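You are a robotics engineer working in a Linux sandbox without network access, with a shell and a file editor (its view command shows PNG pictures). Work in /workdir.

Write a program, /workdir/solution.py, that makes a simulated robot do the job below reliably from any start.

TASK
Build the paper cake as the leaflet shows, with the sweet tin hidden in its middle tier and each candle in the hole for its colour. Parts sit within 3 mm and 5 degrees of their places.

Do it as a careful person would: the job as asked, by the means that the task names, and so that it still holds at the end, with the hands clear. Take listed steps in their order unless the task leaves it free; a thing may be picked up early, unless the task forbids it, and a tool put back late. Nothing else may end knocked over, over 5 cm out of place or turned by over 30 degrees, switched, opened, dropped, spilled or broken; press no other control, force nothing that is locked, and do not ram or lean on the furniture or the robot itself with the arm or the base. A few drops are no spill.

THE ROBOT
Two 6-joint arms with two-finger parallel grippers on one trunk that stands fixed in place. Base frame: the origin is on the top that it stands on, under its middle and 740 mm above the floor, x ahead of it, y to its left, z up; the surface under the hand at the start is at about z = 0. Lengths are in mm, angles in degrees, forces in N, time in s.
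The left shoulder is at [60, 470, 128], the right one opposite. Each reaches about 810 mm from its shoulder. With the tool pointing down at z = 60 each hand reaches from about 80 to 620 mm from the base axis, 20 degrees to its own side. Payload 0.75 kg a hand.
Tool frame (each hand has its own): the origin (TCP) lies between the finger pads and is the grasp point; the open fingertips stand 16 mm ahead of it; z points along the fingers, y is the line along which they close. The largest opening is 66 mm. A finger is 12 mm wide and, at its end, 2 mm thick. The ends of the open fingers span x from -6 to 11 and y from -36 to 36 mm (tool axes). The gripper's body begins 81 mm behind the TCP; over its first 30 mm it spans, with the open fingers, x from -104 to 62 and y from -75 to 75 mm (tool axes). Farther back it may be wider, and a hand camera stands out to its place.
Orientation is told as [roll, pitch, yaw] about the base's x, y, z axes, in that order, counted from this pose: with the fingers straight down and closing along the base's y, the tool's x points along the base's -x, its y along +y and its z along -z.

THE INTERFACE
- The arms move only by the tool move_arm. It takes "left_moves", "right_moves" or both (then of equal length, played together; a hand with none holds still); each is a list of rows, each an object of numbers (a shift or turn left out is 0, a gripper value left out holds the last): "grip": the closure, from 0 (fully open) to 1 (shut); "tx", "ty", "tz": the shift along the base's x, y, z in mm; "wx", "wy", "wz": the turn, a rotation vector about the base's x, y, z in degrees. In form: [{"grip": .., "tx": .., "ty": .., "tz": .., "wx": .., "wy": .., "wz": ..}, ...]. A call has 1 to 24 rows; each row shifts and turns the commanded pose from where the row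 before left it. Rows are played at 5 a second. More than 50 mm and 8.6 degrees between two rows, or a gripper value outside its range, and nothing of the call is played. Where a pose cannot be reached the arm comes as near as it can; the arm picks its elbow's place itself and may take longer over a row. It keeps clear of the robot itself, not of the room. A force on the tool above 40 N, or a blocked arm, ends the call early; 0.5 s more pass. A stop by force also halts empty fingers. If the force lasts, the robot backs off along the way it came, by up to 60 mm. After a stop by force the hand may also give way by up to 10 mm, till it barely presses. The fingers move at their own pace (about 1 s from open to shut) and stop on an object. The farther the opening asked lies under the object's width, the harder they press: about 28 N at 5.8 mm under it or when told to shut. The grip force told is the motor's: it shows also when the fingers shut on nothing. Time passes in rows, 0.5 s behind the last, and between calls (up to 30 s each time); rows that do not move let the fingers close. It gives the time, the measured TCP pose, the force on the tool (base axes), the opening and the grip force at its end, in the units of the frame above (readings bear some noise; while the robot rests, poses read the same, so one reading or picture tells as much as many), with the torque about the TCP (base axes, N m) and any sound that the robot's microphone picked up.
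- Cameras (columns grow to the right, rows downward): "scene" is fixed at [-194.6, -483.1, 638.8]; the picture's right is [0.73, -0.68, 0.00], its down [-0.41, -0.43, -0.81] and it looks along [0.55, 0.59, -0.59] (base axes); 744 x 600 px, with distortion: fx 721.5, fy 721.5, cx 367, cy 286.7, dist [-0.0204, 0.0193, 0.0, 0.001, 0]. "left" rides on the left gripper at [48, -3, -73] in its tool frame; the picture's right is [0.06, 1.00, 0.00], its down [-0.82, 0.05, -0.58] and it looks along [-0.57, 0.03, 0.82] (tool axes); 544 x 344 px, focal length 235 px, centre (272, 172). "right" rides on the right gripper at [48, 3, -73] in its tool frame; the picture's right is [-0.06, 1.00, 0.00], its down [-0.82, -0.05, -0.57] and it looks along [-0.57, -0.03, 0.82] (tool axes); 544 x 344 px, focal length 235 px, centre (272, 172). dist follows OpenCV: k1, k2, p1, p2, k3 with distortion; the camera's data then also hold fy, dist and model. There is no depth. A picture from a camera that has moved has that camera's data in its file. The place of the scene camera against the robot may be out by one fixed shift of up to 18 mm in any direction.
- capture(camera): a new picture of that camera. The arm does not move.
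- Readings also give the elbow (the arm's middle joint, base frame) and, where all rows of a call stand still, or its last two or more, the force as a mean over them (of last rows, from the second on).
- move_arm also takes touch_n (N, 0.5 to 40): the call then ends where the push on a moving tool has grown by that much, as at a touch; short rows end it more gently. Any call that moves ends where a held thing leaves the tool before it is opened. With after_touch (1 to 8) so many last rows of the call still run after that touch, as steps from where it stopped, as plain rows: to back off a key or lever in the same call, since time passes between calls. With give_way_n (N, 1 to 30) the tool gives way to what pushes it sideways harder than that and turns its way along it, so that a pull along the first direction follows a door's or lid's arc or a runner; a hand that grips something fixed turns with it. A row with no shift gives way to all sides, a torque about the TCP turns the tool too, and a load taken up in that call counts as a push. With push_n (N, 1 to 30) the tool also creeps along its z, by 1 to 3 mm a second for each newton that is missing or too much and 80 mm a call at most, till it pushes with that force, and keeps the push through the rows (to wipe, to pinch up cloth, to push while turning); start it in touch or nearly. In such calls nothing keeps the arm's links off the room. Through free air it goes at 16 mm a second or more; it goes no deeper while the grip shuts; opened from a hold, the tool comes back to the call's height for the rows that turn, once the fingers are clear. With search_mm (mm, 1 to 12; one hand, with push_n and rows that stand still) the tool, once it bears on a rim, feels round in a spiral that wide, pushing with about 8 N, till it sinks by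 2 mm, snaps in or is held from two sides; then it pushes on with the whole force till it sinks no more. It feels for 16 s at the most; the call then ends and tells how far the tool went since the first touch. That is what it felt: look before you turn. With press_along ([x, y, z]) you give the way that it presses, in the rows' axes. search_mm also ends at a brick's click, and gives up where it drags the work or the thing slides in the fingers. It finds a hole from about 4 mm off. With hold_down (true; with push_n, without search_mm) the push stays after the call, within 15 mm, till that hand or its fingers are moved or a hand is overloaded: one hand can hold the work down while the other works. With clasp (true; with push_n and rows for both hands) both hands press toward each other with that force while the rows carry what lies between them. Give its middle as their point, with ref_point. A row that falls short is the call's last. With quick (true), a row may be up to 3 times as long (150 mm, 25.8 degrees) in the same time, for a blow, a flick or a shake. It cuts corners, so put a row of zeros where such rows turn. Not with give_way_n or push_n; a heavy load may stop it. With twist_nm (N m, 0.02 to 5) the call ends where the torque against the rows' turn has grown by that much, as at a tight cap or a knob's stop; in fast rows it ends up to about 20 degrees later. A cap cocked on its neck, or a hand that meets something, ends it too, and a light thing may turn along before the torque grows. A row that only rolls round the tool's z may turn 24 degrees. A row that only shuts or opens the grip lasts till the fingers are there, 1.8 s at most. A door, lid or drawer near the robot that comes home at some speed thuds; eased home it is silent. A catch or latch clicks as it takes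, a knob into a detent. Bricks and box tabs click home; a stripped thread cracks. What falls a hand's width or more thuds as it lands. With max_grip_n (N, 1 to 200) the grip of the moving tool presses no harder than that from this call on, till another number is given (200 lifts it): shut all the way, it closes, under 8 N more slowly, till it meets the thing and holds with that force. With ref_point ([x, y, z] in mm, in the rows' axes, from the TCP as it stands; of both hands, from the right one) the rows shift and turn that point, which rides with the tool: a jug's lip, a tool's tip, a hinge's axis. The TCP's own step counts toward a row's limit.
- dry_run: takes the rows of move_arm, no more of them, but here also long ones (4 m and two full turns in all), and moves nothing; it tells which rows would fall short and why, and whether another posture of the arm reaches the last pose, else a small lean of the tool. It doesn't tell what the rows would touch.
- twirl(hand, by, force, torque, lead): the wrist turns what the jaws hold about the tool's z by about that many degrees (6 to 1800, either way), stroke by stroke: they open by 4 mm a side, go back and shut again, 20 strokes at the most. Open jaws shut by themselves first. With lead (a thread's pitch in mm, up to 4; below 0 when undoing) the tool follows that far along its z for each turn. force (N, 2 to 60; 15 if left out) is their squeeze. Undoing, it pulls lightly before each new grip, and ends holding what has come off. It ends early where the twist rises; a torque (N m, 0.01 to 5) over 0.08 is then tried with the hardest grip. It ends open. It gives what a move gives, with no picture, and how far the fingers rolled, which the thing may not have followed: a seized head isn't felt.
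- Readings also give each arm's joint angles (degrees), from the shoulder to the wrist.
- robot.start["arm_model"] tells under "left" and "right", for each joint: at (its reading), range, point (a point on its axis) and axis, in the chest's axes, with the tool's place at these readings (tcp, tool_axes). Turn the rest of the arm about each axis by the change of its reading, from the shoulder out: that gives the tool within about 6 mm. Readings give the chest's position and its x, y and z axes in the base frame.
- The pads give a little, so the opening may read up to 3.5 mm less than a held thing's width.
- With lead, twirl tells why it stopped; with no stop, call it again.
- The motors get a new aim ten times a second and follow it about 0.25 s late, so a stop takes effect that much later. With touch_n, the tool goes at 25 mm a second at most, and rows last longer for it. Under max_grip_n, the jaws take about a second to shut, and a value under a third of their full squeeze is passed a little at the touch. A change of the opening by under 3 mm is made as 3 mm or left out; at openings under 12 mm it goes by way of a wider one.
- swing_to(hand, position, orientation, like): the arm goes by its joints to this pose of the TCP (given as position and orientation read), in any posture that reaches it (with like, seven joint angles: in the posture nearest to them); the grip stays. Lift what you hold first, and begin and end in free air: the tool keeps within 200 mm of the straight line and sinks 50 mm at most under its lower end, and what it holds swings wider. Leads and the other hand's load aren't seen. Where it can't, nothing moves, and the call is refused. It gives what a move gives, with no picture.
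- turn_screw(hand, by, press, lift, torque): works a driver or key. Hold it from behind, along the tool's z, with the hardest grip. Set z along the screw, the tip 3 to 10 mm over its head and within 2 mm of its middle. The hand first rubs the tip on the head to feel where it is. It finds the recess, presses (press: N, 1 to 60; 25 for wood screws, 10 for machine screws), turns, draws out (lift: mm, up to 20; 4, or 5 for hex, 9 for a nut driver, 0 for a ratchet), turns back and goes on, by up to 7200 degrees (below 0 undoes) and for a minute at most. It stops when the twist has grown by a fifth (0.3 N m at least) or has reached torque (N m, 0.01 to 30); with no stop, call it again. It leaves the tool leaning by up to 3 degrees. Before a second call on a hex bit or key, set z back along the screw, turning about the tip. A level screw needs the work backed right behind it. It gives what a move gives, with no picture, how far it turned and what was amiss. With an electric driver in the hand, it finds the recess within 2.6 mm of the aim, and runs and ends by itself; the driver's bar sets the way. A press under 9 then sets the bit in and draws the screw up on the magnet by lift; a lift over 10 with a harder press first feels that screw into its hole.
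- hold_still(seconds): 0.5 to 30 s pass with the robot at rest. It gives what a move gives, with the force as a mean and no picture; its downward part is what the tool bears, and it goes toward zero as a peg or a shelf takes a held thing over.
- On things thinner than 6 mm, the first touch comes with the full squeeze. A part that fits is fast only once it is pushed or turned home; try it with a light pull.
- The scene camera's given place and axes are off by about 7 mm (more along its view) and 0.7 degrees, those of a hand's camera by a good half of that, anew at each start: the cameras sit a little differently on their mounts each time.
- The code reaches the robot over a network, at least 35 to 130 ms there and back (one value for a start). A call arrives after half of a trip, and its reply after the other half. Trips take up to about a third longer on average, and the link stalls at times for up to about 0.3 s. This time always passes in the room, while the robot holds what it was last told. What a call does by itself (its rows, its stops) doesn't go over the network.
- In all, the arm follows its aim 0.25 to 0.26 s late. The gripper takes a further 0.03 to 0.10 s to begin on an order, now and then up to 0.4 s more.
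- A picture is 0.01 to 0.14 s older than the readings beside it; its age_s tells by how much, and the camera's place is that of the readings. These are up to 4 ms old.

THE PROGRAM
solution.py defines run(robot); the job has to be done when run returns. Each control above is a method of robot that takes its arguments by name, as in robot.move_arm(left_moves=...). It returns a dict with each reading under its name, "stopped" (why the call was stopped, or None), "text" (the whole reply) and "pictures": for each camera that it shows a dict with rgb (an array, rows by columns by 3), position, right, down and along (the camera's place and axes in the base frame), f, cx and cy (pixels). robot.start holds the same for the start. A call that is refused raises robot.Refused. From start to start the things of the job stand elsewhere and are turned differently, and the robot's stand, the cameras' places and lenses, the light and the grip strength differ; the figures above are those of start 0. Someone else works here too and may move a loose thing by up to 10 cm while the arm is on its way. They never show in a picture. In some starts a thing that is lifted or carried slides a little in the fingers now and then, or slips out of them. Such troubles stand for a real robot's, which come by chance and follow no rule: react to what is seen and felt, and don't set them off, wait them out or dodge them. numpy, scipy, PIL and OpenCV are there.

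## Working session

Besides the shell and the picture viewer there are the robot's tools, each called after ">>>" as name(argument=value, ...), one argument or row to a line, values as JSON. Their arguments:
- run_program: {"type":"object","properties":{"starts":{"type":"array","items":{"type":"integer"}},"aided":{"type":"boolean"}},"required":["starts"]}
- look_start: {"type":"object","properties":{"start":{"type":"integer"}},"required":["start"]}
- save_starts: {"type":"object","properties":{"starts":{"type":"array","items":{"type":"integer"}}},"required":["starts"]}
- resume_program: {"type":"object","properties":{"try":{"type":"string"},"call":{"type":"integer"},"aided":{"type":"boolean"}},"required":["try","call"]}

Start 0 reads:
time_s: 0.0
left_position: [286.9, 21.7, 228.2]
left_orientation: [1.2, 0.7, -0.4]
left_contact_force: [1.0, -2.4, 0.3]
left_torque: [0.04, 0.01, 0.0]
left_opening: 65.9
left_grip_force: 0.0
left_joint angles: [63.1, 35.0, 0.0, 37.9, 0.1, 108.6, 62.7]
left_elbow: [160.0, 273.2, 339.9]
right_position: [361.0, -285.7, 276.8]
right_orientation: [-0.7, 0.9, 0.1]
right_contact_force: [-0.1, 0.3, 1.4]
right_torque: [0.01, 0.0, 0.01]
right_opening: 65.9
right_grip_force: 0.0
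right_joint angles: [31.5, 0.3, 0.0, 80.4, 0.0, 100.5, 31.3]
right_elbow: [112.1, -437.9, 428.1]
chest position: [0.1, 0.0, 127.9]
chest axes: [[1.0, 0.0, 0.0], [0.0, 1.0, 0.0], [0.0, 0.0, 1.0]]
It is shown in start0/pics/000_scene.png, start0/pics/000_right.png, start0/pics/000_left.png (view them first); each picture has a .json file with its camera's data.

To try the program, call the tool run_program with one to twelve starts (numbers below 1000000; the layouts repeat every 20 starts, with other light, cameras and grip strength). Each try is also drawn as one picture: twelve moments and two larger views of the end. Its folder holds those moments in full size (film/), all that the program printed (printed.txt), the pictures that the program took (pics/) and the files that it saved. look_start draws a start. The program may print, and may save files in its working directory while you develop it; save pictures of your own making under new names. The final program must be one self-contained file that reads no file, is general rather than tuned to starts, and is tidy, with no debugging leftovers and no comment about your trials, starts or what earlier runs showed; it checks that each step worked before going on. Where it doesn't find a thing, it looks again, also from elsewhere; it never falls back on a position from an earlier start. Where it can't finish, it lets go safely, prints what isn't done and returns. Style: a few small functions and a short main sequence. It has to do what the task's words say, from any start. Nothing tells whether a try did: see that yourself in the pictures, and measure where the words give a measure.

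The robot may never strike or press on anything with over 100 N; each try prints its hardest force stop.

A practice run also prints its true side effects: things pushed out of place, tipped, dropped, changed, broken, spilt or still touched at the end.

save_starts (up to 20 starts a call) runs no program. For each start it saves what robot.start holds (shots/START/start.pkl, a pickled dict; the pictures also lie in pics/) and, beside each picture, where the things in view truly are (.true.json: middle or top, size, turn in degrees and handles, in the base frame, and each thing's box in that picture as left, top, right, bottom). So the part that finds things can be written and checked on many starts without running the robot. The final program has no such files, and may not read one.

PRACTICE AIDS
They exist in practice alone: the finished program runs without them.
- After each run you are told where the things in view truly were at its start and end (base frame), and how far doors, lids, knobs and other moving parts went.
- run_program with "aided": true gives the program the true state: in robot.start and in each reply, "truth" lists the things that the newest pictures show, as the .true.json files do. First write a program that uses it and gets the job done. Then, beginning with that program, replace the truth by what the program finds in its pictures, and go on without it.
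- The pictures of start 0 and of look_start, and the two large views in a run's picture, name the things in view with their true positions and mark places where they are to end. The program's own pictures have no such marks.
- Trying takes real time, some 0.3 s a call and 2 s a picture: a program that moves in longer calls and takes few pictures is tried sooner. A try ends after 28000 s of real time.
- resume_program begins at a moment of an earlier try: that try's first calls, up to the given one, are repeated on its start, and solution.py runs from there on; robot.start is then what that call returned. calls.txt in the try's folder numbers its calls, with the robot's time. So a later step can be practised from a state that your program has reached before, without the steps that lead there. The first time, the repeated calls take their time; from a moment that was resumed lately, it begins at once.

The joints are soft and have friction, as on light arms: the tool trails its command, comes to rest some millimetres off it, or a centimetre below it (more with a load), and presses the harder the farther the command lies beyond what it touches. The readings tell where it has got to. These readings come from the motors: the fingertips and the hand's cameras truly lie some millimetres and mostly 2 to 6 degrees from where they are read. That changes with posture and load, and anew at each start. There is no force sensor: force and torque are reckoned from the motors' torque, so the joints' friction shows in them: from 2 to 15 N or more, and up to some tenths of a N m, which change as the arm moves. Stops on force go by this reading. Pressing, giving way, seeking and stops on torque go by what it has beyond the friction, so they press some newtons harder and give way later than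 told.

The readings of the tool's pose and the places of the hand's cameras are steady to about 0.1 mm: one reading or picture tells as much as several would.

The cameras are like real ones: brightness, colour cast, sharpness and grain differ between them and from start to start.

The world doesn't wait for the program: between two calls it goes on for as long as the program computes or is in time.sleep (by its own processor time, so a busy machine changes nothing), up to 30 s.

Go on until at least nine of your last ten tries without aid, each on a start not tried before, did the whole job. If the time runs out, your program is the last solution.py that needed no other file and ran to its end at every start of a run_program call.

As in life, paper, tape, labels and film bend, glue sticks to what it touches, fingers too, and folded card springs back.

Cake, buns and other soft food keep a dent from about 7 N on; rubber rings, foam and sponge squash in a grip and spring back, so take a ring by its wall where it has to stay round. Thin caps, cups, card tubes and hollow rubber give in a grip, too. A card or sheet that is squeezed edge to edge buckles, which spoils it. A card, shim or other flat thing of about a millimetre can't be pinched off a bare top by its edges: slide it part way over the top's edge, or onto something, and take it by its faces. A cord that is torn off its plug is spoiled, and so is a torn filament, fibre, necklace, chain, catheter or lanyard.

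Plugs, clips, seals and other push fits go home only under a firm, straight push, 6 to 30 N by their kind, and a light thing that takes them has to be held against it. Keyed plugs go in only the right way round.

```bash
cd /workdir; ls -laR . | head -50; cat start0/pics/*.json; nproc; free -g
```

```text
.:
total 16
drwxr-xr-x  4 agent agent 4096 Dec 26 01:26 .
drwxr-xr-x 22 root  root  4096 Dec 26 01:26 ..
drwxr-xr-x  2 agent agent 4096 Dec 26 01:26 pics
drwxr-xr-x  3 agent agent 4096 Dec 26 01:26 start0

./pics:
total 8
drwxr-xr-x 2 agent agent 4096 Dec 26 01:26 .
drwxr-xr-x 4 agent agent 4096 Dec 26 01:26 ..

./start0:
total 12
drwxr-xr-x 3 agent agent 4096 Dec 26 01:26 .
drwxr-xr-x 4 agent agent 4096 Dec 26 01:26 ..
drwxr-xr-x 2 agent agent 4096 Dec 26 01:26 pics

./start0/pics:
total 1176
drwxr-xr-x 2 agent agent   4096 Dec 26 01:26 .
drwxr-xr-x 3 agent agent   4096 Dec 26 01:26 ..
-rw-r--r-- 1 agent agent    194 Jan  1  1970 000_left.json
-rw-r--r-- 1 agent agent 301208 Jan  1  1970 000_left.png
-rw-r--r-- 1 agent agent    195 Jan  1  1970 000_right.json
-rw-r--r-- 1 agent agent 273101 Jan  1  1970 000_right.png
-rw-r--r-- 1 agent agent    271 Jan  1  1970 000_scene.json
-rw-r--r-- 1 agent agent 604318 Jan  1  1970 000_scene.png
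{"position": [239.5, 18.2, 302.5], "right": [-0.0546, 0.9983, 0.0207], "down": [0.8243, 0.0334, 0.5652], "along": [0.5635, 0.0479, -0.8247], "f": 235.1, "cx": 272.0, "cy": 172.0, "age_s": 0.038}{"position": [314.8, -281.9, 350.3], "right": [0.0565, 0.9983, -0.0139], "down": [0.827, -0.039, 0.5609], "along": [0.5594, -0.0432, -0.8277], "f": 235.1, "cx": 272.0, "cy": 172.0, "age_s": 0.04}{"position": [-194.6, -483.1, 638.8], "right": [0.7291, -0.6844, 0.0], "down": [-0.4057, -0.4322, -0.8054], "along": [0.5512, 0.5872, -0.5928], "f": 721.5, "cx": 367.0, "cy": 286.7, "fy": 721.5, "dist": [-0.0204, 0.0193, 0.0, 0.001, 0], "model": "radial", "age_s": 0.104}2
               total        used        free      shared  buff/cache   available
Mem:               3           0           3           0           0           3
Swap:              0           0           0
```

View /workdir/start0/pics/000_scene.png

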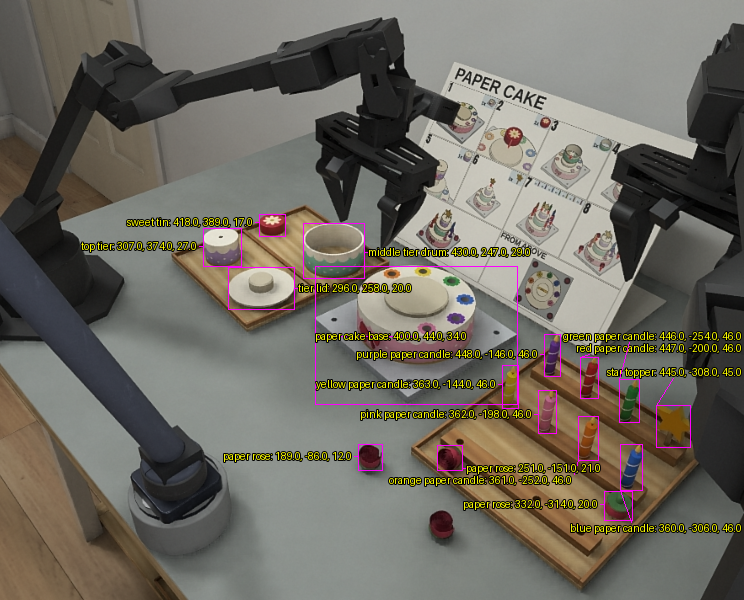

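View /workdir/start0/pics/000_left.png

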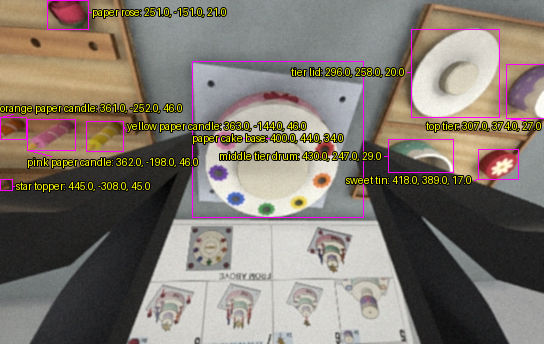

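View /workdir/start0/pics/000_right.png

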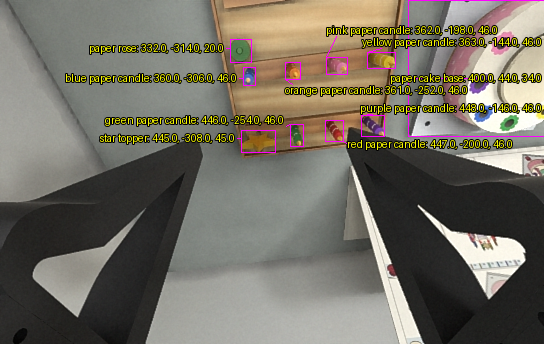

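>>> save_starts(
  starts=[0,1,2,3,4,5,6,7,8,9,10,11,12,13,14,15,16,17,18,19],
)

```text
shots/0: start.pkl, pics/000_scene.true.json, pics/000_right.true.json, pics/000_left.true.json
shots/1: start.pkl, pics/000_scene.true.json, pics/000_right.true.json, pics/000_left.true.json
shots/2: start.pkl, pics/000_scene.true.json, pics/000_right.true.json, pics/000_left.true.json
shots/3: start.pkl, pics/000_scene.true.json, pics/000_right.true.json, pics/000_left.true.json
shots/4: start.pkl, pics/000_scene.true.json, pics/000_right.true.json, pics/000_left.true.json
shots/5: start.pkl, pics/000_scene.true.json, pics/000_right.true.json, pics/000_left.true.json
shots/6: start.pkl, pics/000_scene.true.json, pics/000_right.true.json, pics/000_left.true.json
shots/7: start.pkl, pics/000_scene.true.json, pics/000_right.true.json, pics/000_left.true.json
shots/8: start.pkl, pics/000_scene.true.json, pics/000_right.true.json, pics/000_left.true.json
shots/9: start.pkl, pics/000_scene.true.json, pics/000_right.true.json, pics/000_left.true.json
shots/10: start.pkl, pics/000_scene.true.json, pics/000_right.true.json, pics/000_left.true.json
shots/11: start.pkl, pics/000_scene.true.json, pics/000_right.true.json, pics/000_left.true.json
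shots/12: start.pkl, pics/000_scene.true.json, pics/000_right.true.json, pics/000_left.true.json
shots/13: start.pkl, pics/000_scene.true.json, pics/000_right.true.json, pics/000_left.true.json
shots/14: start.pkl, pics/000_scene.true.json, pics/000_right.true.json, pics/000_left.true.json
shots/15: start.pkl, pics/000_scene.true.json, pics/000_right.true.json, pics/000_left.true.json
shots/16: start.pkl, pics/000_scene.true.json, pics/000_right.true.json, pics/000_left.true.json
shots/17: start.pkl, pics/000_scene.true.json, pics/000_right.true.json, pics/000_left.true.json
shots/18: start.pkl, pics/000_scene.true.json, pics/000_right.true.json, pics/000_left.true.json
shots/19: start.pkl, pics/000_scene.true.json, pics/000_right.true.json, pics/000_left.true.json
```

>>> look_start(
  start=1,
)

```text
time_s: 0.0
left_position: [350.1, 45.4, 233.1]
left_orientation: [0.5, 0.3, -0.3]
left_contact_force: [1.5, -2.0, 1.5]
left_torque: [0.01, 0.02, 0.0]
left_opening: 65.9
left_grip_force: 0.2
left_joint angles: [55.7, 40.2, 0.0, 27.4, 0.0, 113.0, 55.3]
left_elbow: [195.2, 272.9, 319.0]
right_position: [293.5, -197.6, 272.2]
right_orientation: [-0.6, 0.7, 0.2]
right_contact_force: [0.2, -0.6, 0.2]
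right_torque: [0.01, 0.0, 0.03]
right_opening: 65.9
right_grip_force: 0.1
right_joint angles: [49.3, 1.1, 0.0, 80.3, 0.2, 99.6, 49.1]
right_elbow: [102.9, -420.9, 427.2]
chest position: [-0.2, -0.1, 128.0]
chest axes: [[1.0, 0.0004, 0.0], [-0.0004, 1.0, 0.0], [0.0, 0.0, 1.0]]
pictures: runs/002_start1/pics/000_scene.png, runs/002_start1/pics/000_right.png, runs/002_start1/pics/000_left.png
```

```bash
cd /workdir; cat shots/0/pics/000_scene.true.json; echo; python3 -c "
import pickle
s=pickle.load(open('shots/0/start.pkl','rb'))
for k,v in s.items():
    if k!='pictures': print(k,repr(v)[:2500])
print({k:list(v.keys()) for k,v in s['pictures'].items()})
"; ls shots/0 shots/0/pics; python3 --version; python3 -c "import cv2,scipy,numpy;print(cv2.__version__,scipy.__version__,numpy.__version__)"; pip list 2>/dev/null
```

```text
{"time_s": 0.0, "things": [{"name": "paper cake base", "centre": [400.0, 44.0, 34.0], "size": [200.0, 200.0, 68.0], "yaw": -95.0, "tilt": 0, "foot_top_z": [0.0, 68.0], "box": [315, 266, 517, 404]}, {"name": "middle tier drum", "centre": [430.0, 247.0, 29.0], "size": [94.0, 94.0, 42.0], "yaw": -95.0, "tilt": 0, "foot_top_z": [8.0, 50.0], "box": [303, 223, 364, 278]}, {"name": "sweet tin", "centre": [418.0, 389.0, 17.0], "size": [44.0, 44.0, 18.0], "yaw": 56.0, "tilt": 0, "foot_top_z": [8.0, 26.0], "box": [259, 214, 285, 236]}, {"name": "tier lid", "centre": [296.0, 258.0, 20.0], "size": [98.0, 98.0, 24.0], "yaw": -95.0, "tilt": 0, "foot_top_z": [8.0, 33.0], "box": [228, 267, 294, 309]}, {"name": "top tier", "centre": [307.0, 374.0, 27.0], "size": [54.0, 54.0, 38.0], "yaw": -95.0, "tilt": 0, "foot_top_z": [8.0, 46.0], "box": [203, 228, 241, 266]}, {"name": "star topper", "centre": [445.0, -308.0, 45.0], "size": [46.0, 8.0, 74.0], "yaw": -91.0, "tilt":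 0, "foot_top_z": [8.0, 82.0], "box": [656, 405, 690, 447]}, {"name": "red paper candle", "centre": [447.0, -200.0, 46.0], "size": [12.0, 12.0, 76.0], "yaw": -91.0, "tilt": 0, "foot_top_z": [8.0, 84.0], "box": [580, 357, 598, 398]}, {"name": "orange paper candle", "centre": [361.0, -252.0, 46.0], "size": [12.0, 12.0, 76.0], "yaw": -91.0, "tilt": 0, "foot_top_z": [8.0, 84.0], "box": [578, 416, 598, 460]}, {"name": "yellow paper candle", "centre": [363.0, -144.0, 46.0], "size": [12.0, 12.0, 76.0], "yaw": -91.0, "tilt": 0, "foot_top_z": [8.0, 84.0], "box": [502, 365, 518, 408]}, {"name": "green paper candle", "centre": [446.0, -254.0, 46.0], "size": [12.0, 12.0, 76.0], "yaw": -91.0, "tilt": 0, "foot_top_z": [8.0, 84.0], "box": [619, 379, 639, 422]}, {"name": "blue paper candle", "centre": [360.0, -306.0, 46.0], "size": [12.0, 12.0, 76.0], "yaw": -91.0, "tilt": 0, "foot_top_z": [8.0, 84.0], "box": [620, 444, 642, 490]}, {"name": "purple paper candle", "centre": [448.0, -146.0, 46.0], "size": [12.0, 12.0, 76.0], "yaw": -91.0, "tilt": 0, "foot_top_z": [8.0, 84.0], "box": [544, 334, 560, 376]}, {"name": "pink paper candle", "centre": [362.0, -198.0, 46.0], "size": [12.0, 12.0, 76.0], "yaw": -91.0, "tilt": 0, "foot_top_z": [8.0, 84.0], "box": [538, 390, 556, 433]}, {"name": "paper rose", "centre": [189.0, -86.0, 12.0], "size": [27.0, 27.0, 24.0], "yaw": -24.0, "tilt": 0, "foot_top_z": [0.0, 25.0], "box": [358, 444, 382, 470]}, {"name": "paper rose", "centre": [251.0, -151.0, 21.0], "size": [27.0, 27.0, 24.0], "yaw": -65.0, "tilt": 64, "foot_top_z": [-2.0, 43.0], "box": [437, 445, 462, 470]}, {"name": "paper rose", "centre": [332.0, -314.0, 20.0], "size": [27.0, 27.0, 24.0], "yaw": -19.0, "tilt": 180, "foot_top_z": [8.0, 33.0], "box": [604, 491, 632, 520]}]}
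stopped None
text 'time_s: 0.0\nleft_position: [286.9, 21.7, 228.2]\nleft_orientation: [1.2, 0.7, -0.4]\nleft_contact_force: [1.0, -2.4, 0.3]\nleft_torque: [0.04, 0.01, 0.0]\nleft_opening: 65.9\nleft_grip_force: 0.0\nleft_joint angles: [63.1, 35.0, 0.0, 37.9, 0.1, 108.6, 62.7]\nleft_elbow: [160.0, 273.2, 339.9]\nright_position: [361.0, -285.7, 276.8]\nright_orientation: [-0.7, 0.9, 0.1]\nright_contact_force: [-0.1, 0.3, 1.4]\nright_torque: [0.01, 0.0, 0.01]\nright_opening: 65.9\nright_grip_force: 0.0\nright_joint angles: [31.5, 0.3, 0.0, 80.4, 0.0, 100.5, 31.3]\nright_elbow: [112.1, -437.9, 428.1]\nchest position: [0.1, 0.0, 127.9]\nchest axes: [[1.0, 0.0, 0.0], [0.0, 1.0, 0.0], [0.0, 0.0, 1.0]]'
time_s 0.0
left_position [286.9, 21.7, 228.2]
left_orientation [1.2, 0.7, -0.4]
left_contact_force [1.0, -2.4, 0.3]
left_torque [0.04, 0.01, 0.0]
left_opening 65.9
left_grip_force 0.0
left_joint angles [63.1, 35.0, 0.0, 37.9, 0.1, 108.6, 62.7]
left_elbow [160.0, 273.2, 339.9]
right_position [361.0, -285.7, 276.8]
right_orientation [-0.7, 0.9, 0.1]
right_contact_force [-0.1, 0.3, 1.4]
right_torque [0.01, 0.0, 0.01]
right_opening 65.9
right_grip_force 0.0
right_joint angles [31.5, 0.3, 0.0, 80.4, 0.0, 100.5, 31.3]
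right_elbow [112.1, -437.9, 428.1]
chest position [0.1, 0.0, 127.9]
chest axes [[1.0, 0.0, 0.0], [0.0, 1.0, 0.0], [0.0, 0.0, 1.0]]
arm_model {'left': {'at': [63.1, 34.95, 0.0, 37.93, 0.11, 108.55, 62.69], 'range': [[-175.0, 175.0], [-104.0, 70.0], [0.0, 0.0], [2.0, 178.0], [-175.0, 175.0], [-105.0, 126.0], [-175.0, 175.0]], 'point': [[60.0, 470.0, -48.0], [60.0, 470.0, 0.0], [60.0, 470.0, 0.0], [159.8, 273.2, 211.8], [246.3, 102.7, 270.7], [289.5, 17.5, 300.1], [288.2, 19.8, 195.4]], 'axis': [[0.0, 0.0, -1.0], [0.8918, 0.4524, 0.0], [0.0, 0.0, 0.0], [0.8918, 0.4524, 0.0], [-0.4324, 0.8523, -0.2943], [0.8921, 0.4519, -0.0018], [0.0129, -0.0216, 0.9997]], 'slides': [False, False, False, False, False, False, False], 'tcp': [287.0, 21.8, 100.4], 'tool_axes': [[-0.9999, 0.0068, 0.0123], [0.0071, 0.9997, 0.0215], [-0.0121, 0.0215, -0.9997]]}, 'right': {'at': [31.48, 0.27, 0.0, 80.42, -0.04, 100.5, 31.35], 'range': [[-175.0, 175.0], [-104.0, 70.0], [0.0, 0.0], [2.0, 178.0], [-175.0, 175.0], [-105.0, 126.0], [-175.0, 175.0]], 'point': [[60.0, -470.0, -48.0], [60.0, -470.0, 0.0], [60.0, -470.0, 0.0], [112.0, -438.2, 299.8], [280.3, -335.1, 332.1], [364.4, -283.6, 348.3], [362.6, -284.8, 243.6]], 'axis': [[0.0, 0.0, 1.0], [-0.5222, 0.8528, 0.0], [0.0, 0.0, 0.0], [-0.5222, 0.8528, 0.0], [0.8416, 0.5153, 0.1619], [-0.5221, 0.8529, -0.0007], [-0.0173, -0.0114, -0.9998]], 'slides': [False, False, False, False, False, False, False], 'tcp': [361.1, -285.8, 148.6], 'tool_axes': [[-0.9999, -0.0014, 0.0166], [-0.0016, 0.9999, -0.0114], [-0.0165, -0.0114, -0.9998]]}}
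{'scene': ['position', 'right', 'down', 'along', 'f', 'cx', 'cy', 'fy', 'dist', 'model', 'age_s', 'rgb'], 'right': ['position', 'right', 'down', 'along', 'f', 'cx', 'cy', 'age_s', 'rgb'], 'left': ['position', 'right', 'down', 'along', 'f', 'cx', 'cy', 'age_s', 'rgb']}
shots/0:
pics
start.pkl

shots/0/pics:
000_left.json
000_left.png
000_left.true.json
000_right.json
000_right.png
000_right.true.json
000_scene.json
000_scene.png
000_scene.true.json
Python 3.13.15
4.12.0 1.16.1 2.3.5
```

View /workdir/runs/002_start1/pics/000_scene.png

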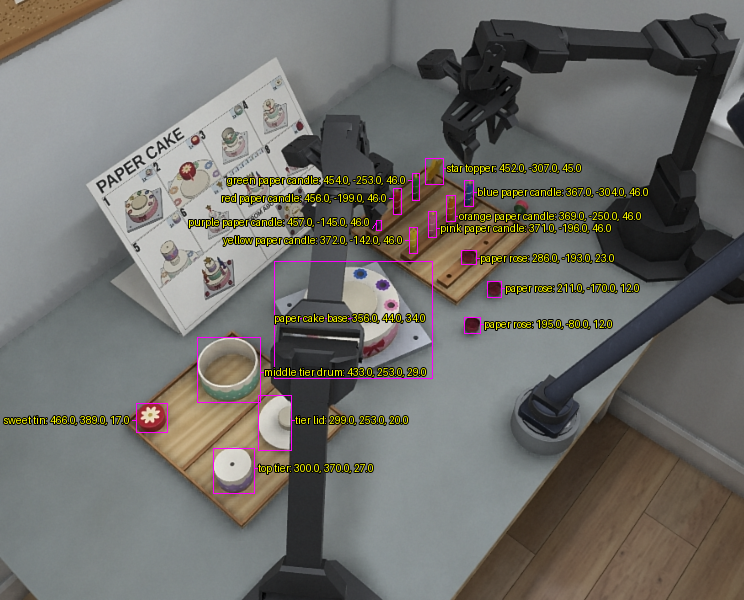

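```bash
cd /workdir; mkdir -p v; python3 -c "
import cv2,numpy as np
for g in range(0,20,6):
    ims=[cv2.imread(f'shots/{i}/pics/000_scene.png') for i in range(g,min(g+6,20))]
    print([im.shape for im in ims])
    ims=[cv2.resize(im,(660,532)) for im in ims]
    for k,im in enumerate(ims): cv2.putText(im,str(g+k),(10,30),0,1,(0,255,255),2)
    while len(ims)<6: ims.append(ims[0]*0)
    cv2.imwrite(f'v/m{g}.jpg',np.vstack([np.hstack(ims[:3]),np.hstack(ims[3:])]),[1,92])
"
python3 -c "
import json
for i in range(20):
    T={}
    R=[]
    for c in ['scene','left','right']:
        for t in json.load(open(f'shots/{i}/pics/000_{c}.true.json'))['things']:
            if t['name']=='paper rose':
                r=(t['centre'],t['yaw'],t['tilt'])
                if r not in R: R.append(r)
            else: T[t['name']]=t
    print(i,'; '.join(f\"{k.replace(' paper candle','').replace('paper ','')}:{[int(x) for x in v['centre'][:2]]}{int(v['yaw'])}\" for k,v in T.items()))
    print('     ',R, json.load(open(f'shots/{i}/pics/000_scene.json'))['position'])
"
```

```text
[(600, 744, 3), (600, 744, 3), (600, 744, 3), (600, 744, 3), (600, 744, 3), (600, 744, 3)]
[(600, 744, 3), (600, 744, 3), (600, 744, 3), (600, 744, 3), (600, 744, 3), (600, 744, 3)]
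[(600, 744, 3), (600, 744, 3), (600, 744, 3), (600, 744, 3), (600, 744, 3), (600, 744, 3)]
[(600, 744, 3), (600, 744, 3)]
0 cake base:[400, 44]-95; middle tier drum:[430, 247]-95; sweet tin:[418, 389]56; tier lid:[296, 258]-95; top tier:[307, 374]-95; star topper:[445, -308]-91; red:[447, -200]-91; orange:[361, -252]-91; yellow:[363, -144]-91; green:[446, -254]-91; blue:[360, -306]-91; purple:[448, -146]-91; pink:[362, -198]-91
      [([189.0, -86.0, 12.0], -24.0, 0), ([251.0, -151.0, 21.0], -65.0, 64), ([332.0, -314.0, 20.0], -19.0, 180)] [-194.6, -483.1, 638.8]
1 cake base:[356, 44]-112; middle tier drum:[433, 253]-90; sweet tin:[466, 389]158; tier lid:[299, 253]-90; top tier:[300, 370]-90; star topper:[452, -307]-92; red:[456, -199]-92; orange:[369, -250]-92; yellow:[372, -142]-92; green:[454, -253]-92; blue:[367, -304]-92; purple:[457, -145]-92; pink:[371, -196]-92
      [([195.0, -80.0, 12.0], -84.0, 0), ([286.0, -193.0, 23.0], -92.0, 0), ([211.0, -170.0, 12.0], -176.0, 0)] [-202.8, 659.9, 1112.3]
2 cake base:[388, 43]-106; middle tier drum:[427, 267]98; sweet tin:[422, 376]83; tier lid:[286, 270]-88; top tier:[301, 398]-50; star topper:[461, -307]-87; red:[455, -199]-87; orange:[373, -258]-87; yellow:[367, -150]-87; green:[458, -253]-87; blue:[376, -312]-87; purple:[452, -145]-87; pink:[370, -204]-87
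      [([249.0, -110.0, 11.0], 81.0, 41), ([206.0, -98.0, 12.0], -178.0, 0), ([265.0, -325.0, 21.0], -144.0, 64)] [-20.5, 569.7, 802.0]
3 cake base:[347, 33]-84; middle tier drum:[430, 264]-93; sweet tin:[431, 374]-169; tier lid:[297, 271]-93; top tier:[304, 388]-93; star topper:[454, -316]-97; red:[467, -209]-97; orange:[376, -253]-97; yellow:[389, -145]-97; green:[460, -263]-97; blue:[370, -306]-97; pink:[382, -199]-97
      [([279.0, -118.0, 20.0], -25.0, 0), ([199.0, -91.0, 12.0], 170.0, 0), ([269.0, -345.0, 12.0], -171.0, 0), ([231.0, -194.0, 13.0], -96.0, 90)] [-87.9, 675.7, 1125.1]
4 cake base:[304, 50]175; middle tier drum:[433, 252]-87; sweet tin:[411, 374]-141; tier lid:[299, 245]-87; top tier:[330, 364]133; star topper:[450, -296]-90; red:[450, -188]-90; orange:[365, -242]-90; yellow:[365, -134]-90; green:[450, -242]-90; blue:[365, -296]-90; purple:[450, -134]-90; pink:[365, -188]-90
      [([298.0, -351.0, 13.0], -176.0, 90), ([191.0, -193.0, 12.0], -178.0, 0), ([193.0, -132.0, 12.0], -101.0, 0)] [125.0, 64.2, 1031.4]
5 cake base:[324, -21]-87; middle tier drum:[373, 202]-103; sweet tin:[387, 294]-125; tier lid:[242, 232]-103; top tier:[270, 346]-103; star topper:[423, -346]-85; red:[413, -239]-85; orange:[333, -300]-85; yellow:[323, -193]-85; green:[418, -292]-85; blue:[338, -354]-85; purple:[408, -185]-85; pink:[328, -246]-85
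      [([136.0, -169.0, 12.0], 25.0, 0), ([216.0, -261.0, 20.0], 128.0, 0), ([248.0, -308.0, 23.0], -85.0, 0)] [-441.9, 1173.3, 1178.3]
6 cake base:[407, 45]-98; middle tier drum:[433, 253]-90; sweet tin:[398, 389]135; tier lid:[299, 253]-90; top tier:[300, 370]-90; star topper:[442, -311]-94; red:[449, -203]-94; orange:[361, -252]-94; yellow:[368, -144]-94; green:[446, -257]-94; blue:[357, -306]-94; purple:[452, -149]-94; pink:[364, -198]-94
      [([247.0, -82.0, 13.0], -180.0, 90), ([253.0, -175.0, 19.0], -24.0, 40), ([191.0, -184.0, 12.0], -88.0, 0)] [135.9, 201.7, 1007.1]
7 cake base:[381, 33]82; middle tier drum:[433, 239]-84; sweet tin:[439, 370]16; tier lid:[288, 249]-96; top tier:[301, 365]-96; star topper:[439, -315]-95; red:[449, -208]-95; orange:[359, -254]-95; yellow:[369, -146]-95; green:[444, -262]-95; blue:[354, -307]-95; purple:[454, -154]-95; pink:[364, -200]-95
      [([181.0, -122.0, 12.0], -99.0, 0), ([228.0, -132.0, 11.0], -100.0, 41), ([336.0, -204.0, 20.0], -108.0, 180)] [-422.4, 1086.6, 1155.1]
8 cake base:[344, 50]-4; middle tier drum:[420, 245]-97; sweet tin:[451, 336]171; tier lid:[287, 263]-97; top tier:[303, 378]-97; star topper:[450, -296]-90; red:[450, -188]-90; orange:[365, -242]-90; yellow:[365, -134]-90; green:[450, -242]-90; blue:[365, -296]-90; purple:[450, -134]-90; pink:[365, -188]-90
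      [([187.0, -157.0, 12.0], 164.0, 0), ([291.0, -344.0, 12.0], 23.0, 0), ([251.0, -180.0, 19.0], 25.0, 40)] [-222.5, -454.7, 678.5]
9 cake base:[324, -26]-5; middle tier drum:[383, 213]-95; sweet tin:[429, 404]56; tier lid:[250, 226]-95; top tier:[262, 318]-95; star topper:[397, -360]-91; red:[399, -252]-91; orange:[313, -305]-91; yellow:[314, -197]-91; green:[398, -306]-91; blue:[312, -359]-91; purple:[399, -198]-91; pink:[314, -251]-91
      [([135.0, -221.0, 12.0], 110.0, 0), ([146.0, -148.0, 12.0], 91.0, 0), ([286.0, -266.0, 20.0], 159.0, 180)] [50.3, 564.8, 882.7]
10 cake base:[310, 63]-95; middle tier drum:[383, 253]-90; sweet tin:[418, 338]89; tier lid:[249, 253]-90; top tier:[250, 370]-90; star topper:[400, -296]-90; red:[400, -188]-90; orange:[315, -242]-90; yellow:[315, -134]-90; green:[400, -242]-90; blue:[315, -296]-90; purple:[400, -134]-90; pink:[315, -188]-90
      [([165.0, -85.0, 12.0], 82.0, 0), ([203.0, -148.0, 19.0], -130.0, 38), ([156.0, -170.0, 12.0], -10.0, 0)] [-260.4, -431.4, 655.2]
11 cake base:[375, 48]-93; middle tier drum:[420, 247]-87; sweet tin:[395, 342]170; tier lid:[286, 240]-87; top tier:[307, 357]-2; star topper:[450, -296]-90; red:[450, -188]-90; orange:[365, -242]-90; yellow:[365, -134]-90; green:[450, -242]-90; blue:[365, -296]-90; purple:[450, -134]-90; pink:[365, -188]-90
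      [([253.0, -166.0, 19.0], -164.0, 40), ([190.0, -203.0, 12.0], -99.0, 0), ([283.0, -322.0, 22.0], 123.0, 8)] [-339.7, 694.7, 922.7]
12 cake base:[377, 43]-171; middle tier drum:[431, 262]22; sweet tin:[442, 366]-101; tier lid:[286, 278]-101; top tier:[310, 393]-101; star topper:[450, -296]-90; red:[450, -188]-90; orange:[365, -242]-90; yellow:[365, -134]-90; green:[450, -242]-90; blue:[365, -296]-90; purple:[450, -134]-90; pink:[365, -188]-90
      [([211.0, -196.0, 12.0], -93.0, 0), ([254.0, -235.0, 19.0], 102.0, 40), ([339.0, -126.0, 20.0], -73.0, 180)] [-279.5, 830.0, 1463.2]
13 cake base:[380, 45]-90; middle tier drum:[421, 240]-95; sweet tin:[431, 373]79; tier lid:[287, 250]-95; top tier:[319, 383]176; star topper:[450, -296]-90; red:[450, -188]-90; orange:[365, -242]-90; yellow:[365, -134]-90; green:[450, -242]-90; blue:[365, -296]-90; purple:[450, -134]-90; pink:[365, -188]-90
      [([297.0, -322.0, 22.0], -158.0, 8), ([267.0, -79.0, 13.0], -1.0, 90), ([254.0, -177.0, 19.0], 83.0, 40)] [-357.7, 697.7, 1499.6]
14 cake base:[357, 48]173; middle tier drum:[433, 253]-90; sweet tin:[416, 355]-123; tier lid:[299, 253]-90; top tier:[300, 370]-90; star topper:[458, -306]-88; red:[454, -198]-88; orange:[371, -254]-88; yellow:[368, -146]-88; green:[456, -252]-88; blue:[373, -308]-88; purple:[453, -144]-88; pink:[369, -200]-88
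      [([265.0, -123.0, 22.0], 5.0, 8), ([222.0, -180.0, 12.0], 107.0, 0), ([202.0, -86.0, 12.0], 93.0, 0)] [-80.2, -438.1, 782.5]
15 cake base:[395, 52]-91; middle tier drum:[444, 270]100; sweet tin:[420, 393]51; tier lid:[299, 253]-90; top tier:[300, 370]-90; star topper:[450, -315]-93; red:[457, -207]-93; orange:[368, -256]-93; yellow:[375, -148]-93; green:[453, -261]-93; blue:[365, -310]-93; purple:[460, -153]-93; pink:[372, -202]-93
      [([192.0, -114.0, 12.0], -157.0, 0), ([256.0, -75.0, 13.0], -1.0, 90), ([184.0, -176.0, 12.0], -20.0, 0)] [-97.4, 574.6, 725.0]
16 cake base:[342, 10]-98; middle tier drum:[382, 210]-93; sweet tin:[349, 339]-28; tier lid:[248, 218]-93; top tier:[256, 335]-93; star topper:[409, -364]-93; red:[415, -256]-93; orange:[327, -305]-93; yellow:[333, -197]-93; green:[412, -310]-93; blue:[324, -359]-93; purple:[418, -202]-93; pink:[330, -251]-93
      [([148.0, -141.0, 12.0], 39.0, 0), ([131.0, -195.0, 12.0], 163.0, 0), ([152.0, -247.0, 12.0], 132.0, 0)] [-354.2, 675.2, 982.6]
17 cake base:[368, -13]-89; middle tier drum:[427, 196]-95; sweet tin:[426, 337]-51; tier lid:[293, 207]-95; top tier:[323, 301]101; star topper:[450, -346]-90; red:[450, -238]-90; orange:[365, -292]-90; yellow:[365, -184]-90; green:[450, -292]-90; blue:[365, -346]-90; purple:[450, -184]-90; pink:[365, -238]-90
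      [([196.0, -199.0, 12.0], 62.0, 0), ([202.0, -122.0, 12.0], -87.0, 180), ([253.0, -251.0, 20.0], -111.0, 33)] [129.7, 40.8, 1016.9]
18 cake base:[339, 29]-179; middle tier drum:[433, 253]-90; sweet tin:[395, 347]-83; tier lid:[299, 253]-90; top tier:[300, 370]-90; star topper:[455, -302]-87; red:[449, -194]-87; orange:[367, -253]-87; yellow:[361, -145]-87; green:[452, -248]-87; blue:[370, -307]-87; purple:[446, -140]-87; pink:[364, -199]-87
      [([181.0, -198.0, 12.0], -13.0, 0), ([249.0, -170.0, 20.0], -175.0, 0), ([282.0, -257.0, 23.0], -87.0, 0)] [121.5, -438.9, 872.9]
19 cake base:[309, -59]168; middle tier drum:[423, 154]-96; sweet tin:[426, 246]-166; tier lid:[290, 168]-96; top tier:[304, 284]-96; star topper:[450, -396]-90; red:[450, -288]-90; orange:[365, -342]-90; yellow:[365, -234]-90; green:[450, -342]-90; blue:[365, -396]-90; purple:[450, -234]-90; pink:[365, -288]-90
      [([211.0, -274.0, 12.0], 30.0, 0), ([280.0, -288.0, 23.0], -90.0, 0), ([339.0, -222.0, 20.0], -48.0, 180)] [-246.0, 619.4, 1167.1]
```

View /workdir/v/m0.jpg

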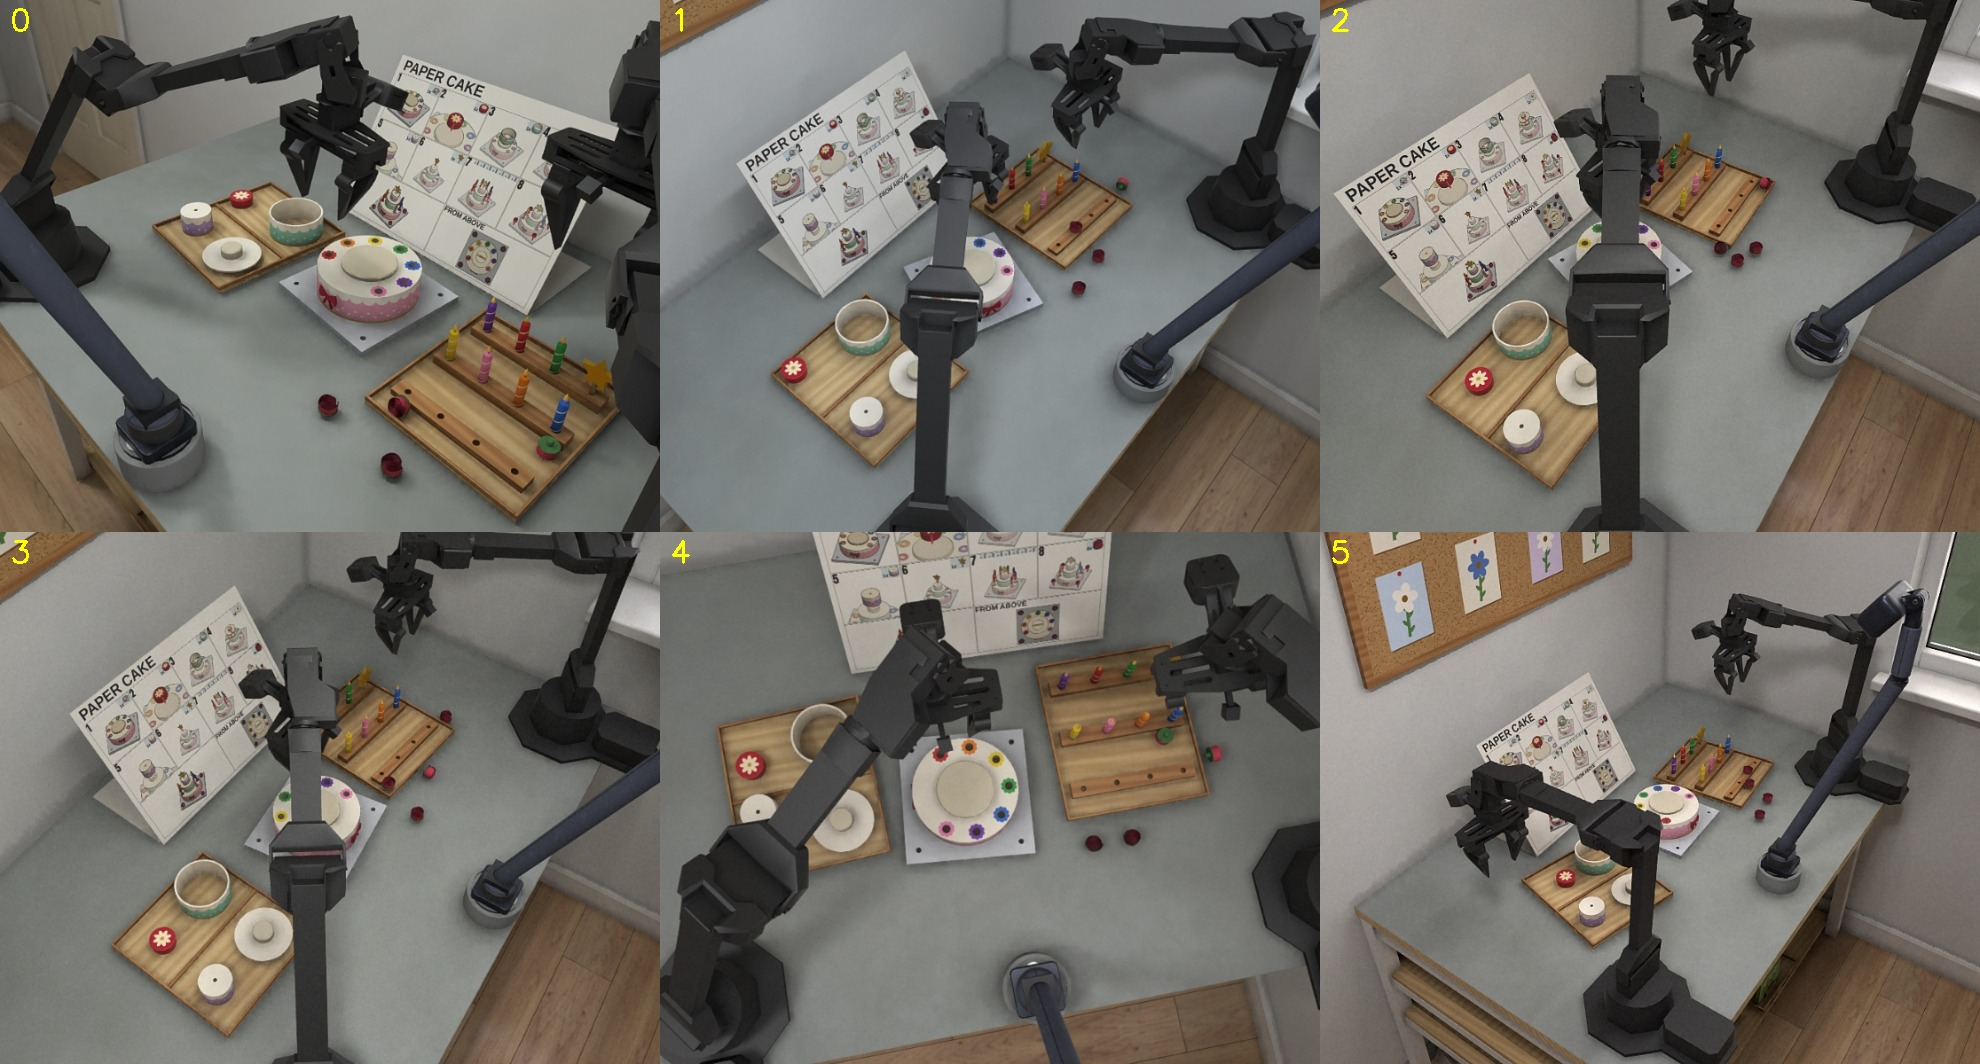

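View /workdir/v/m6.jpg

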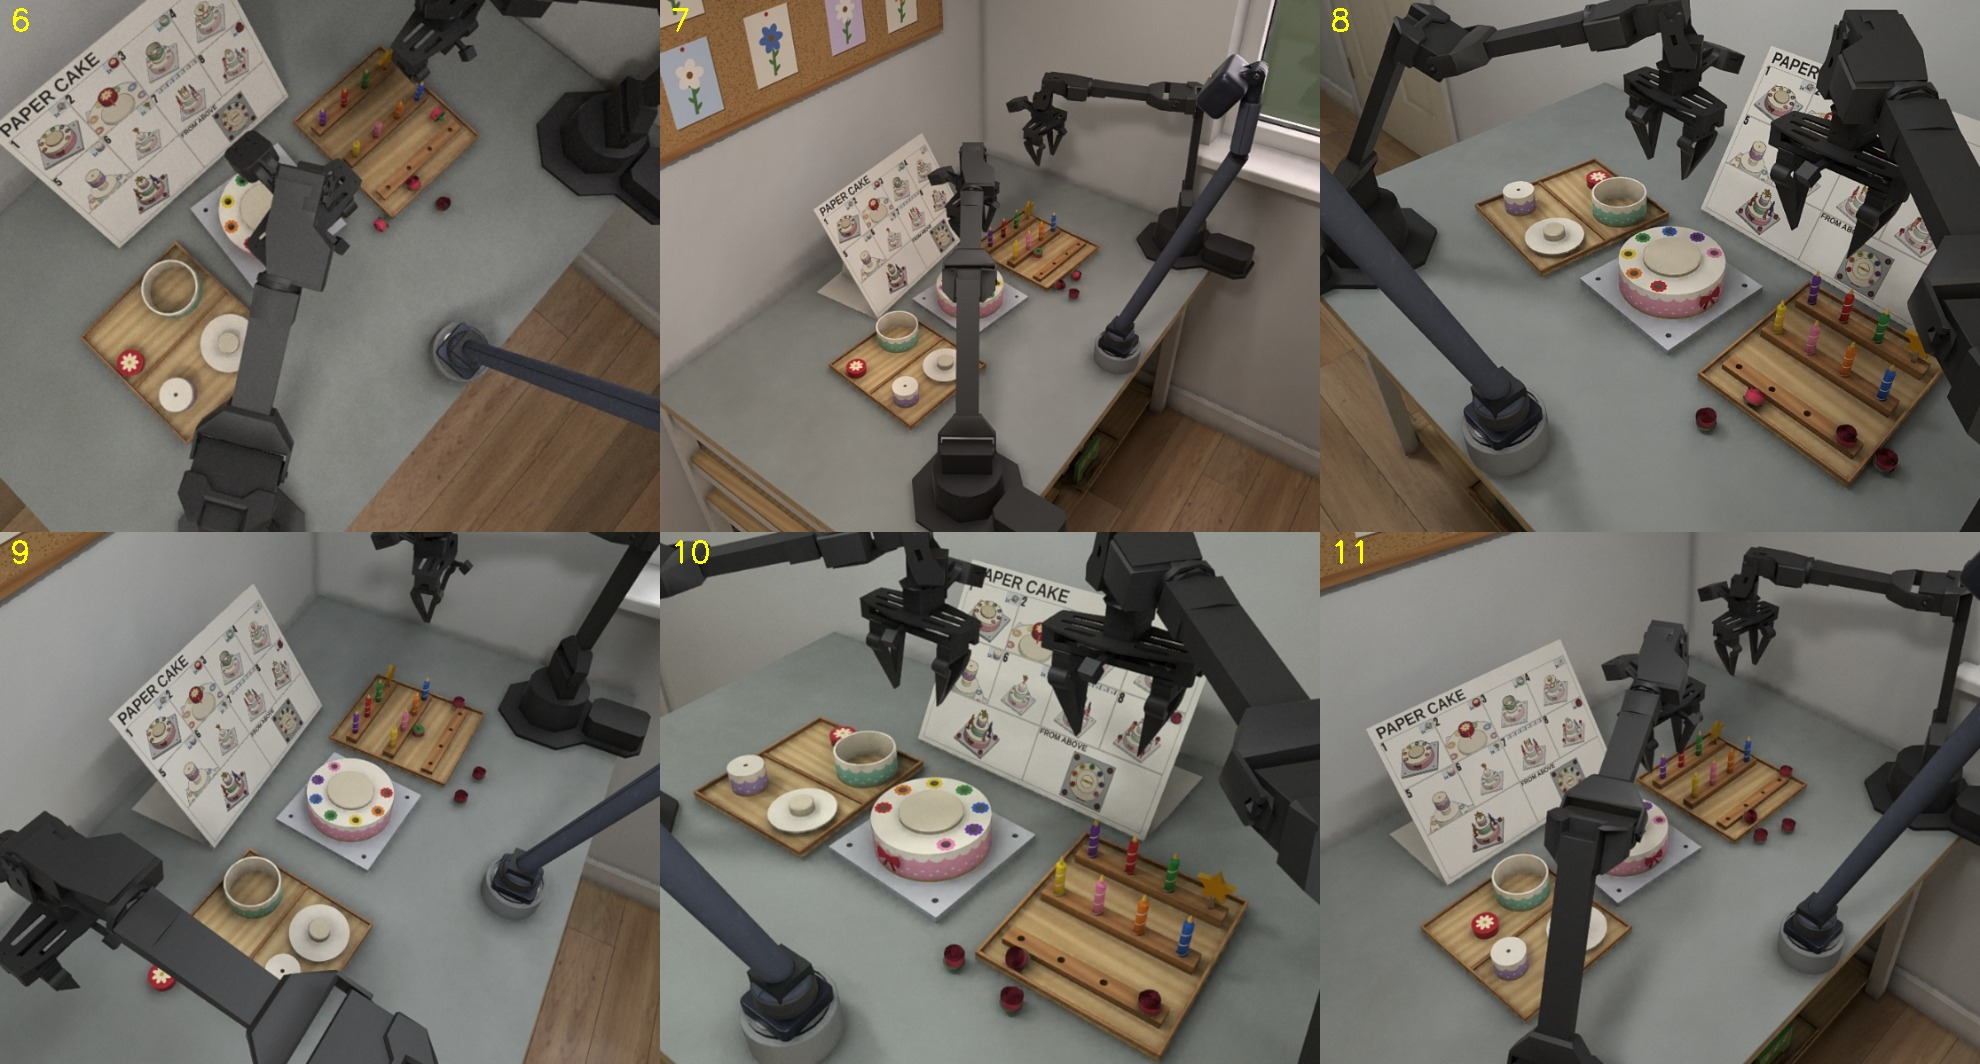

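View /workdir/v/m12.jpg

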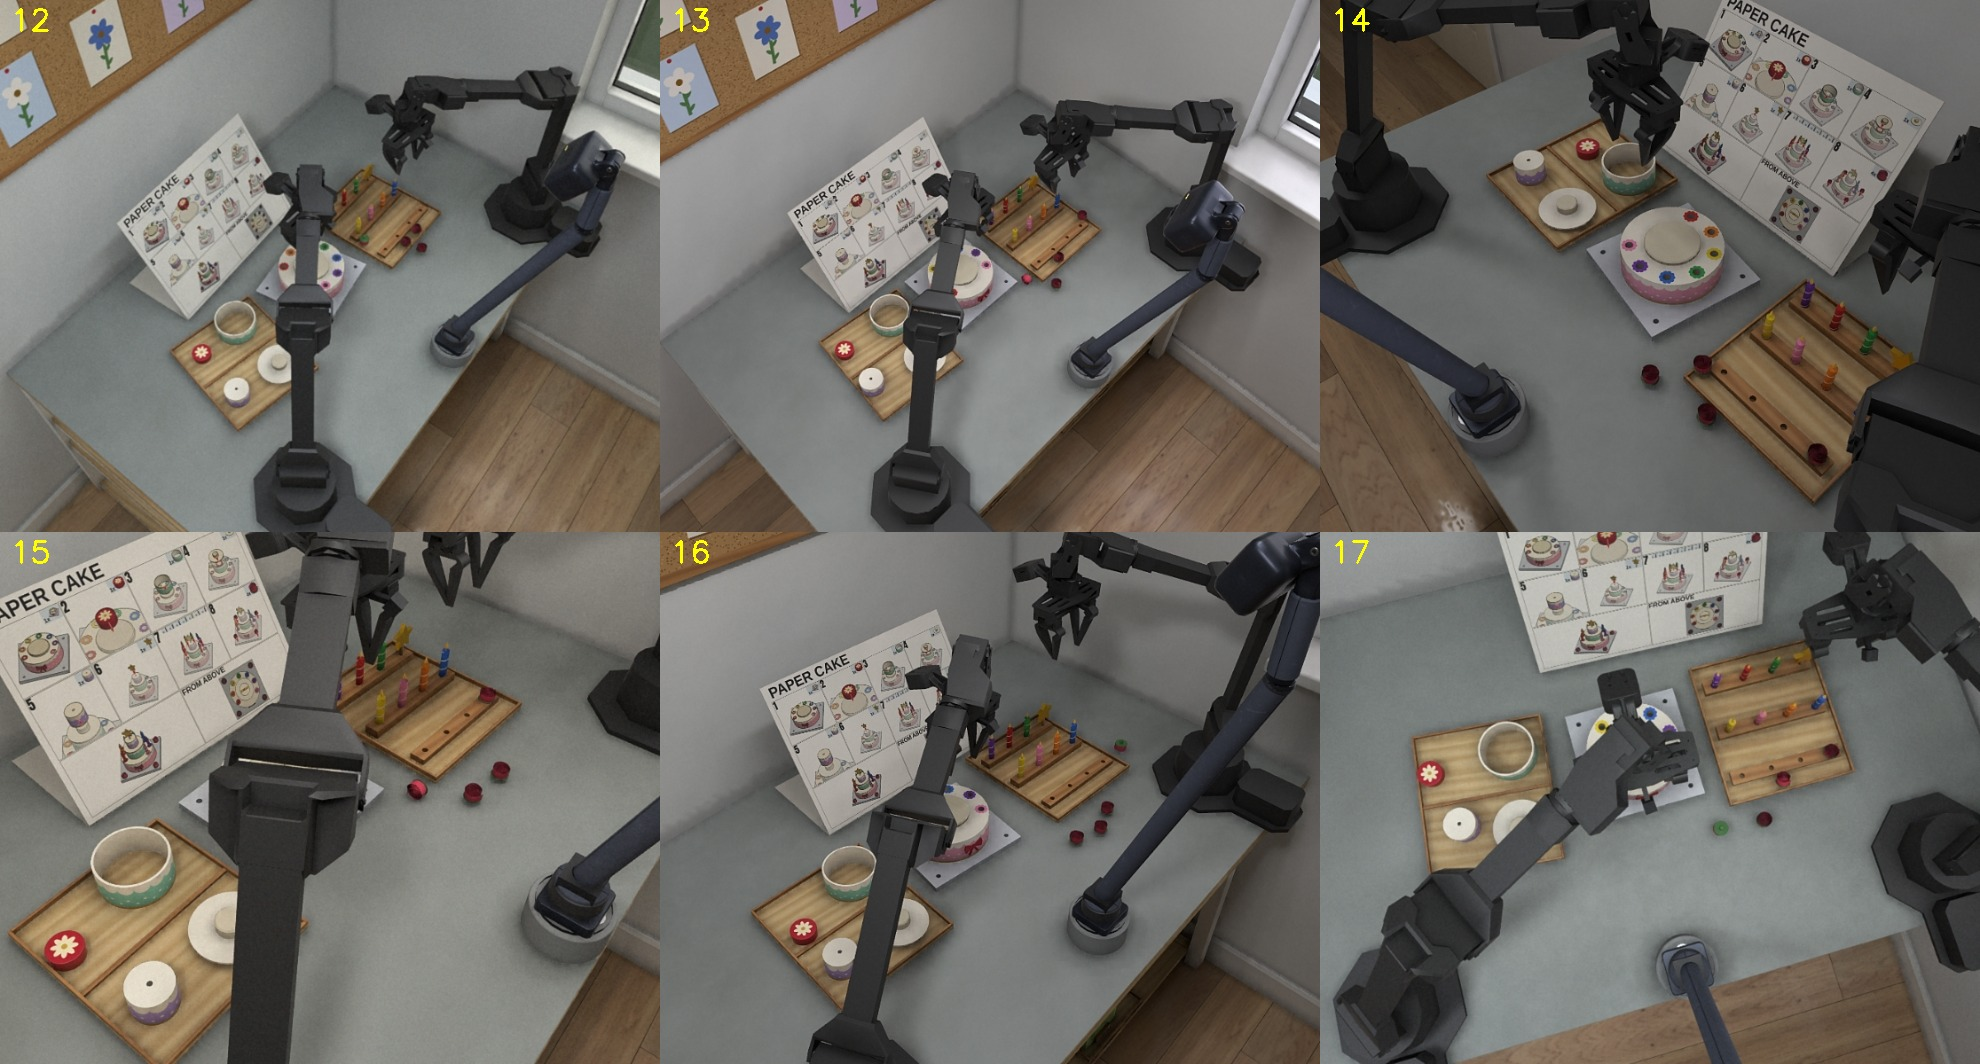

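```bash
cd /workdir; cat > rect.py <<'E'
import cv2,numpy as np
im=cv2.imread('shots/14/pics/000_scene.png')
cv2.imwrite('v/a.png',cv2.resize(im[0:330,380:744],None,fx=4,fy=4,interpolation=cv2.INTER_CUBIC))
im=cv2.imread('shots/0/pics/000_scene.png')
cv2.imwrite('v/b.png',cv2.resize(im[250:600,300:744],None,fx=3.5,fy=3.5,interpolation=cv2.INTER_CUBIC))
E
python3 rect.py
python3 - <<'E'
import json,numpy as np
c=json.load(open('/workdir/shots/0/pics/000_scene.json'))
def ray(u,v): return np.array(c['along'])+(u-c['cx'])/c['f']*np.array(c['right'])+(v-c['cy'])/c['f']*np.array(c['down'])
for u,v in [(393,240),(592,355)]:
    d=ray(u,v);p=np.array(c['position']);print(p-d*p[2]/d[2])
E
```

```text
[518.70982875 214.58842476   0.        ]
[ 512.10770825 -165.28996632    0.        ]
```

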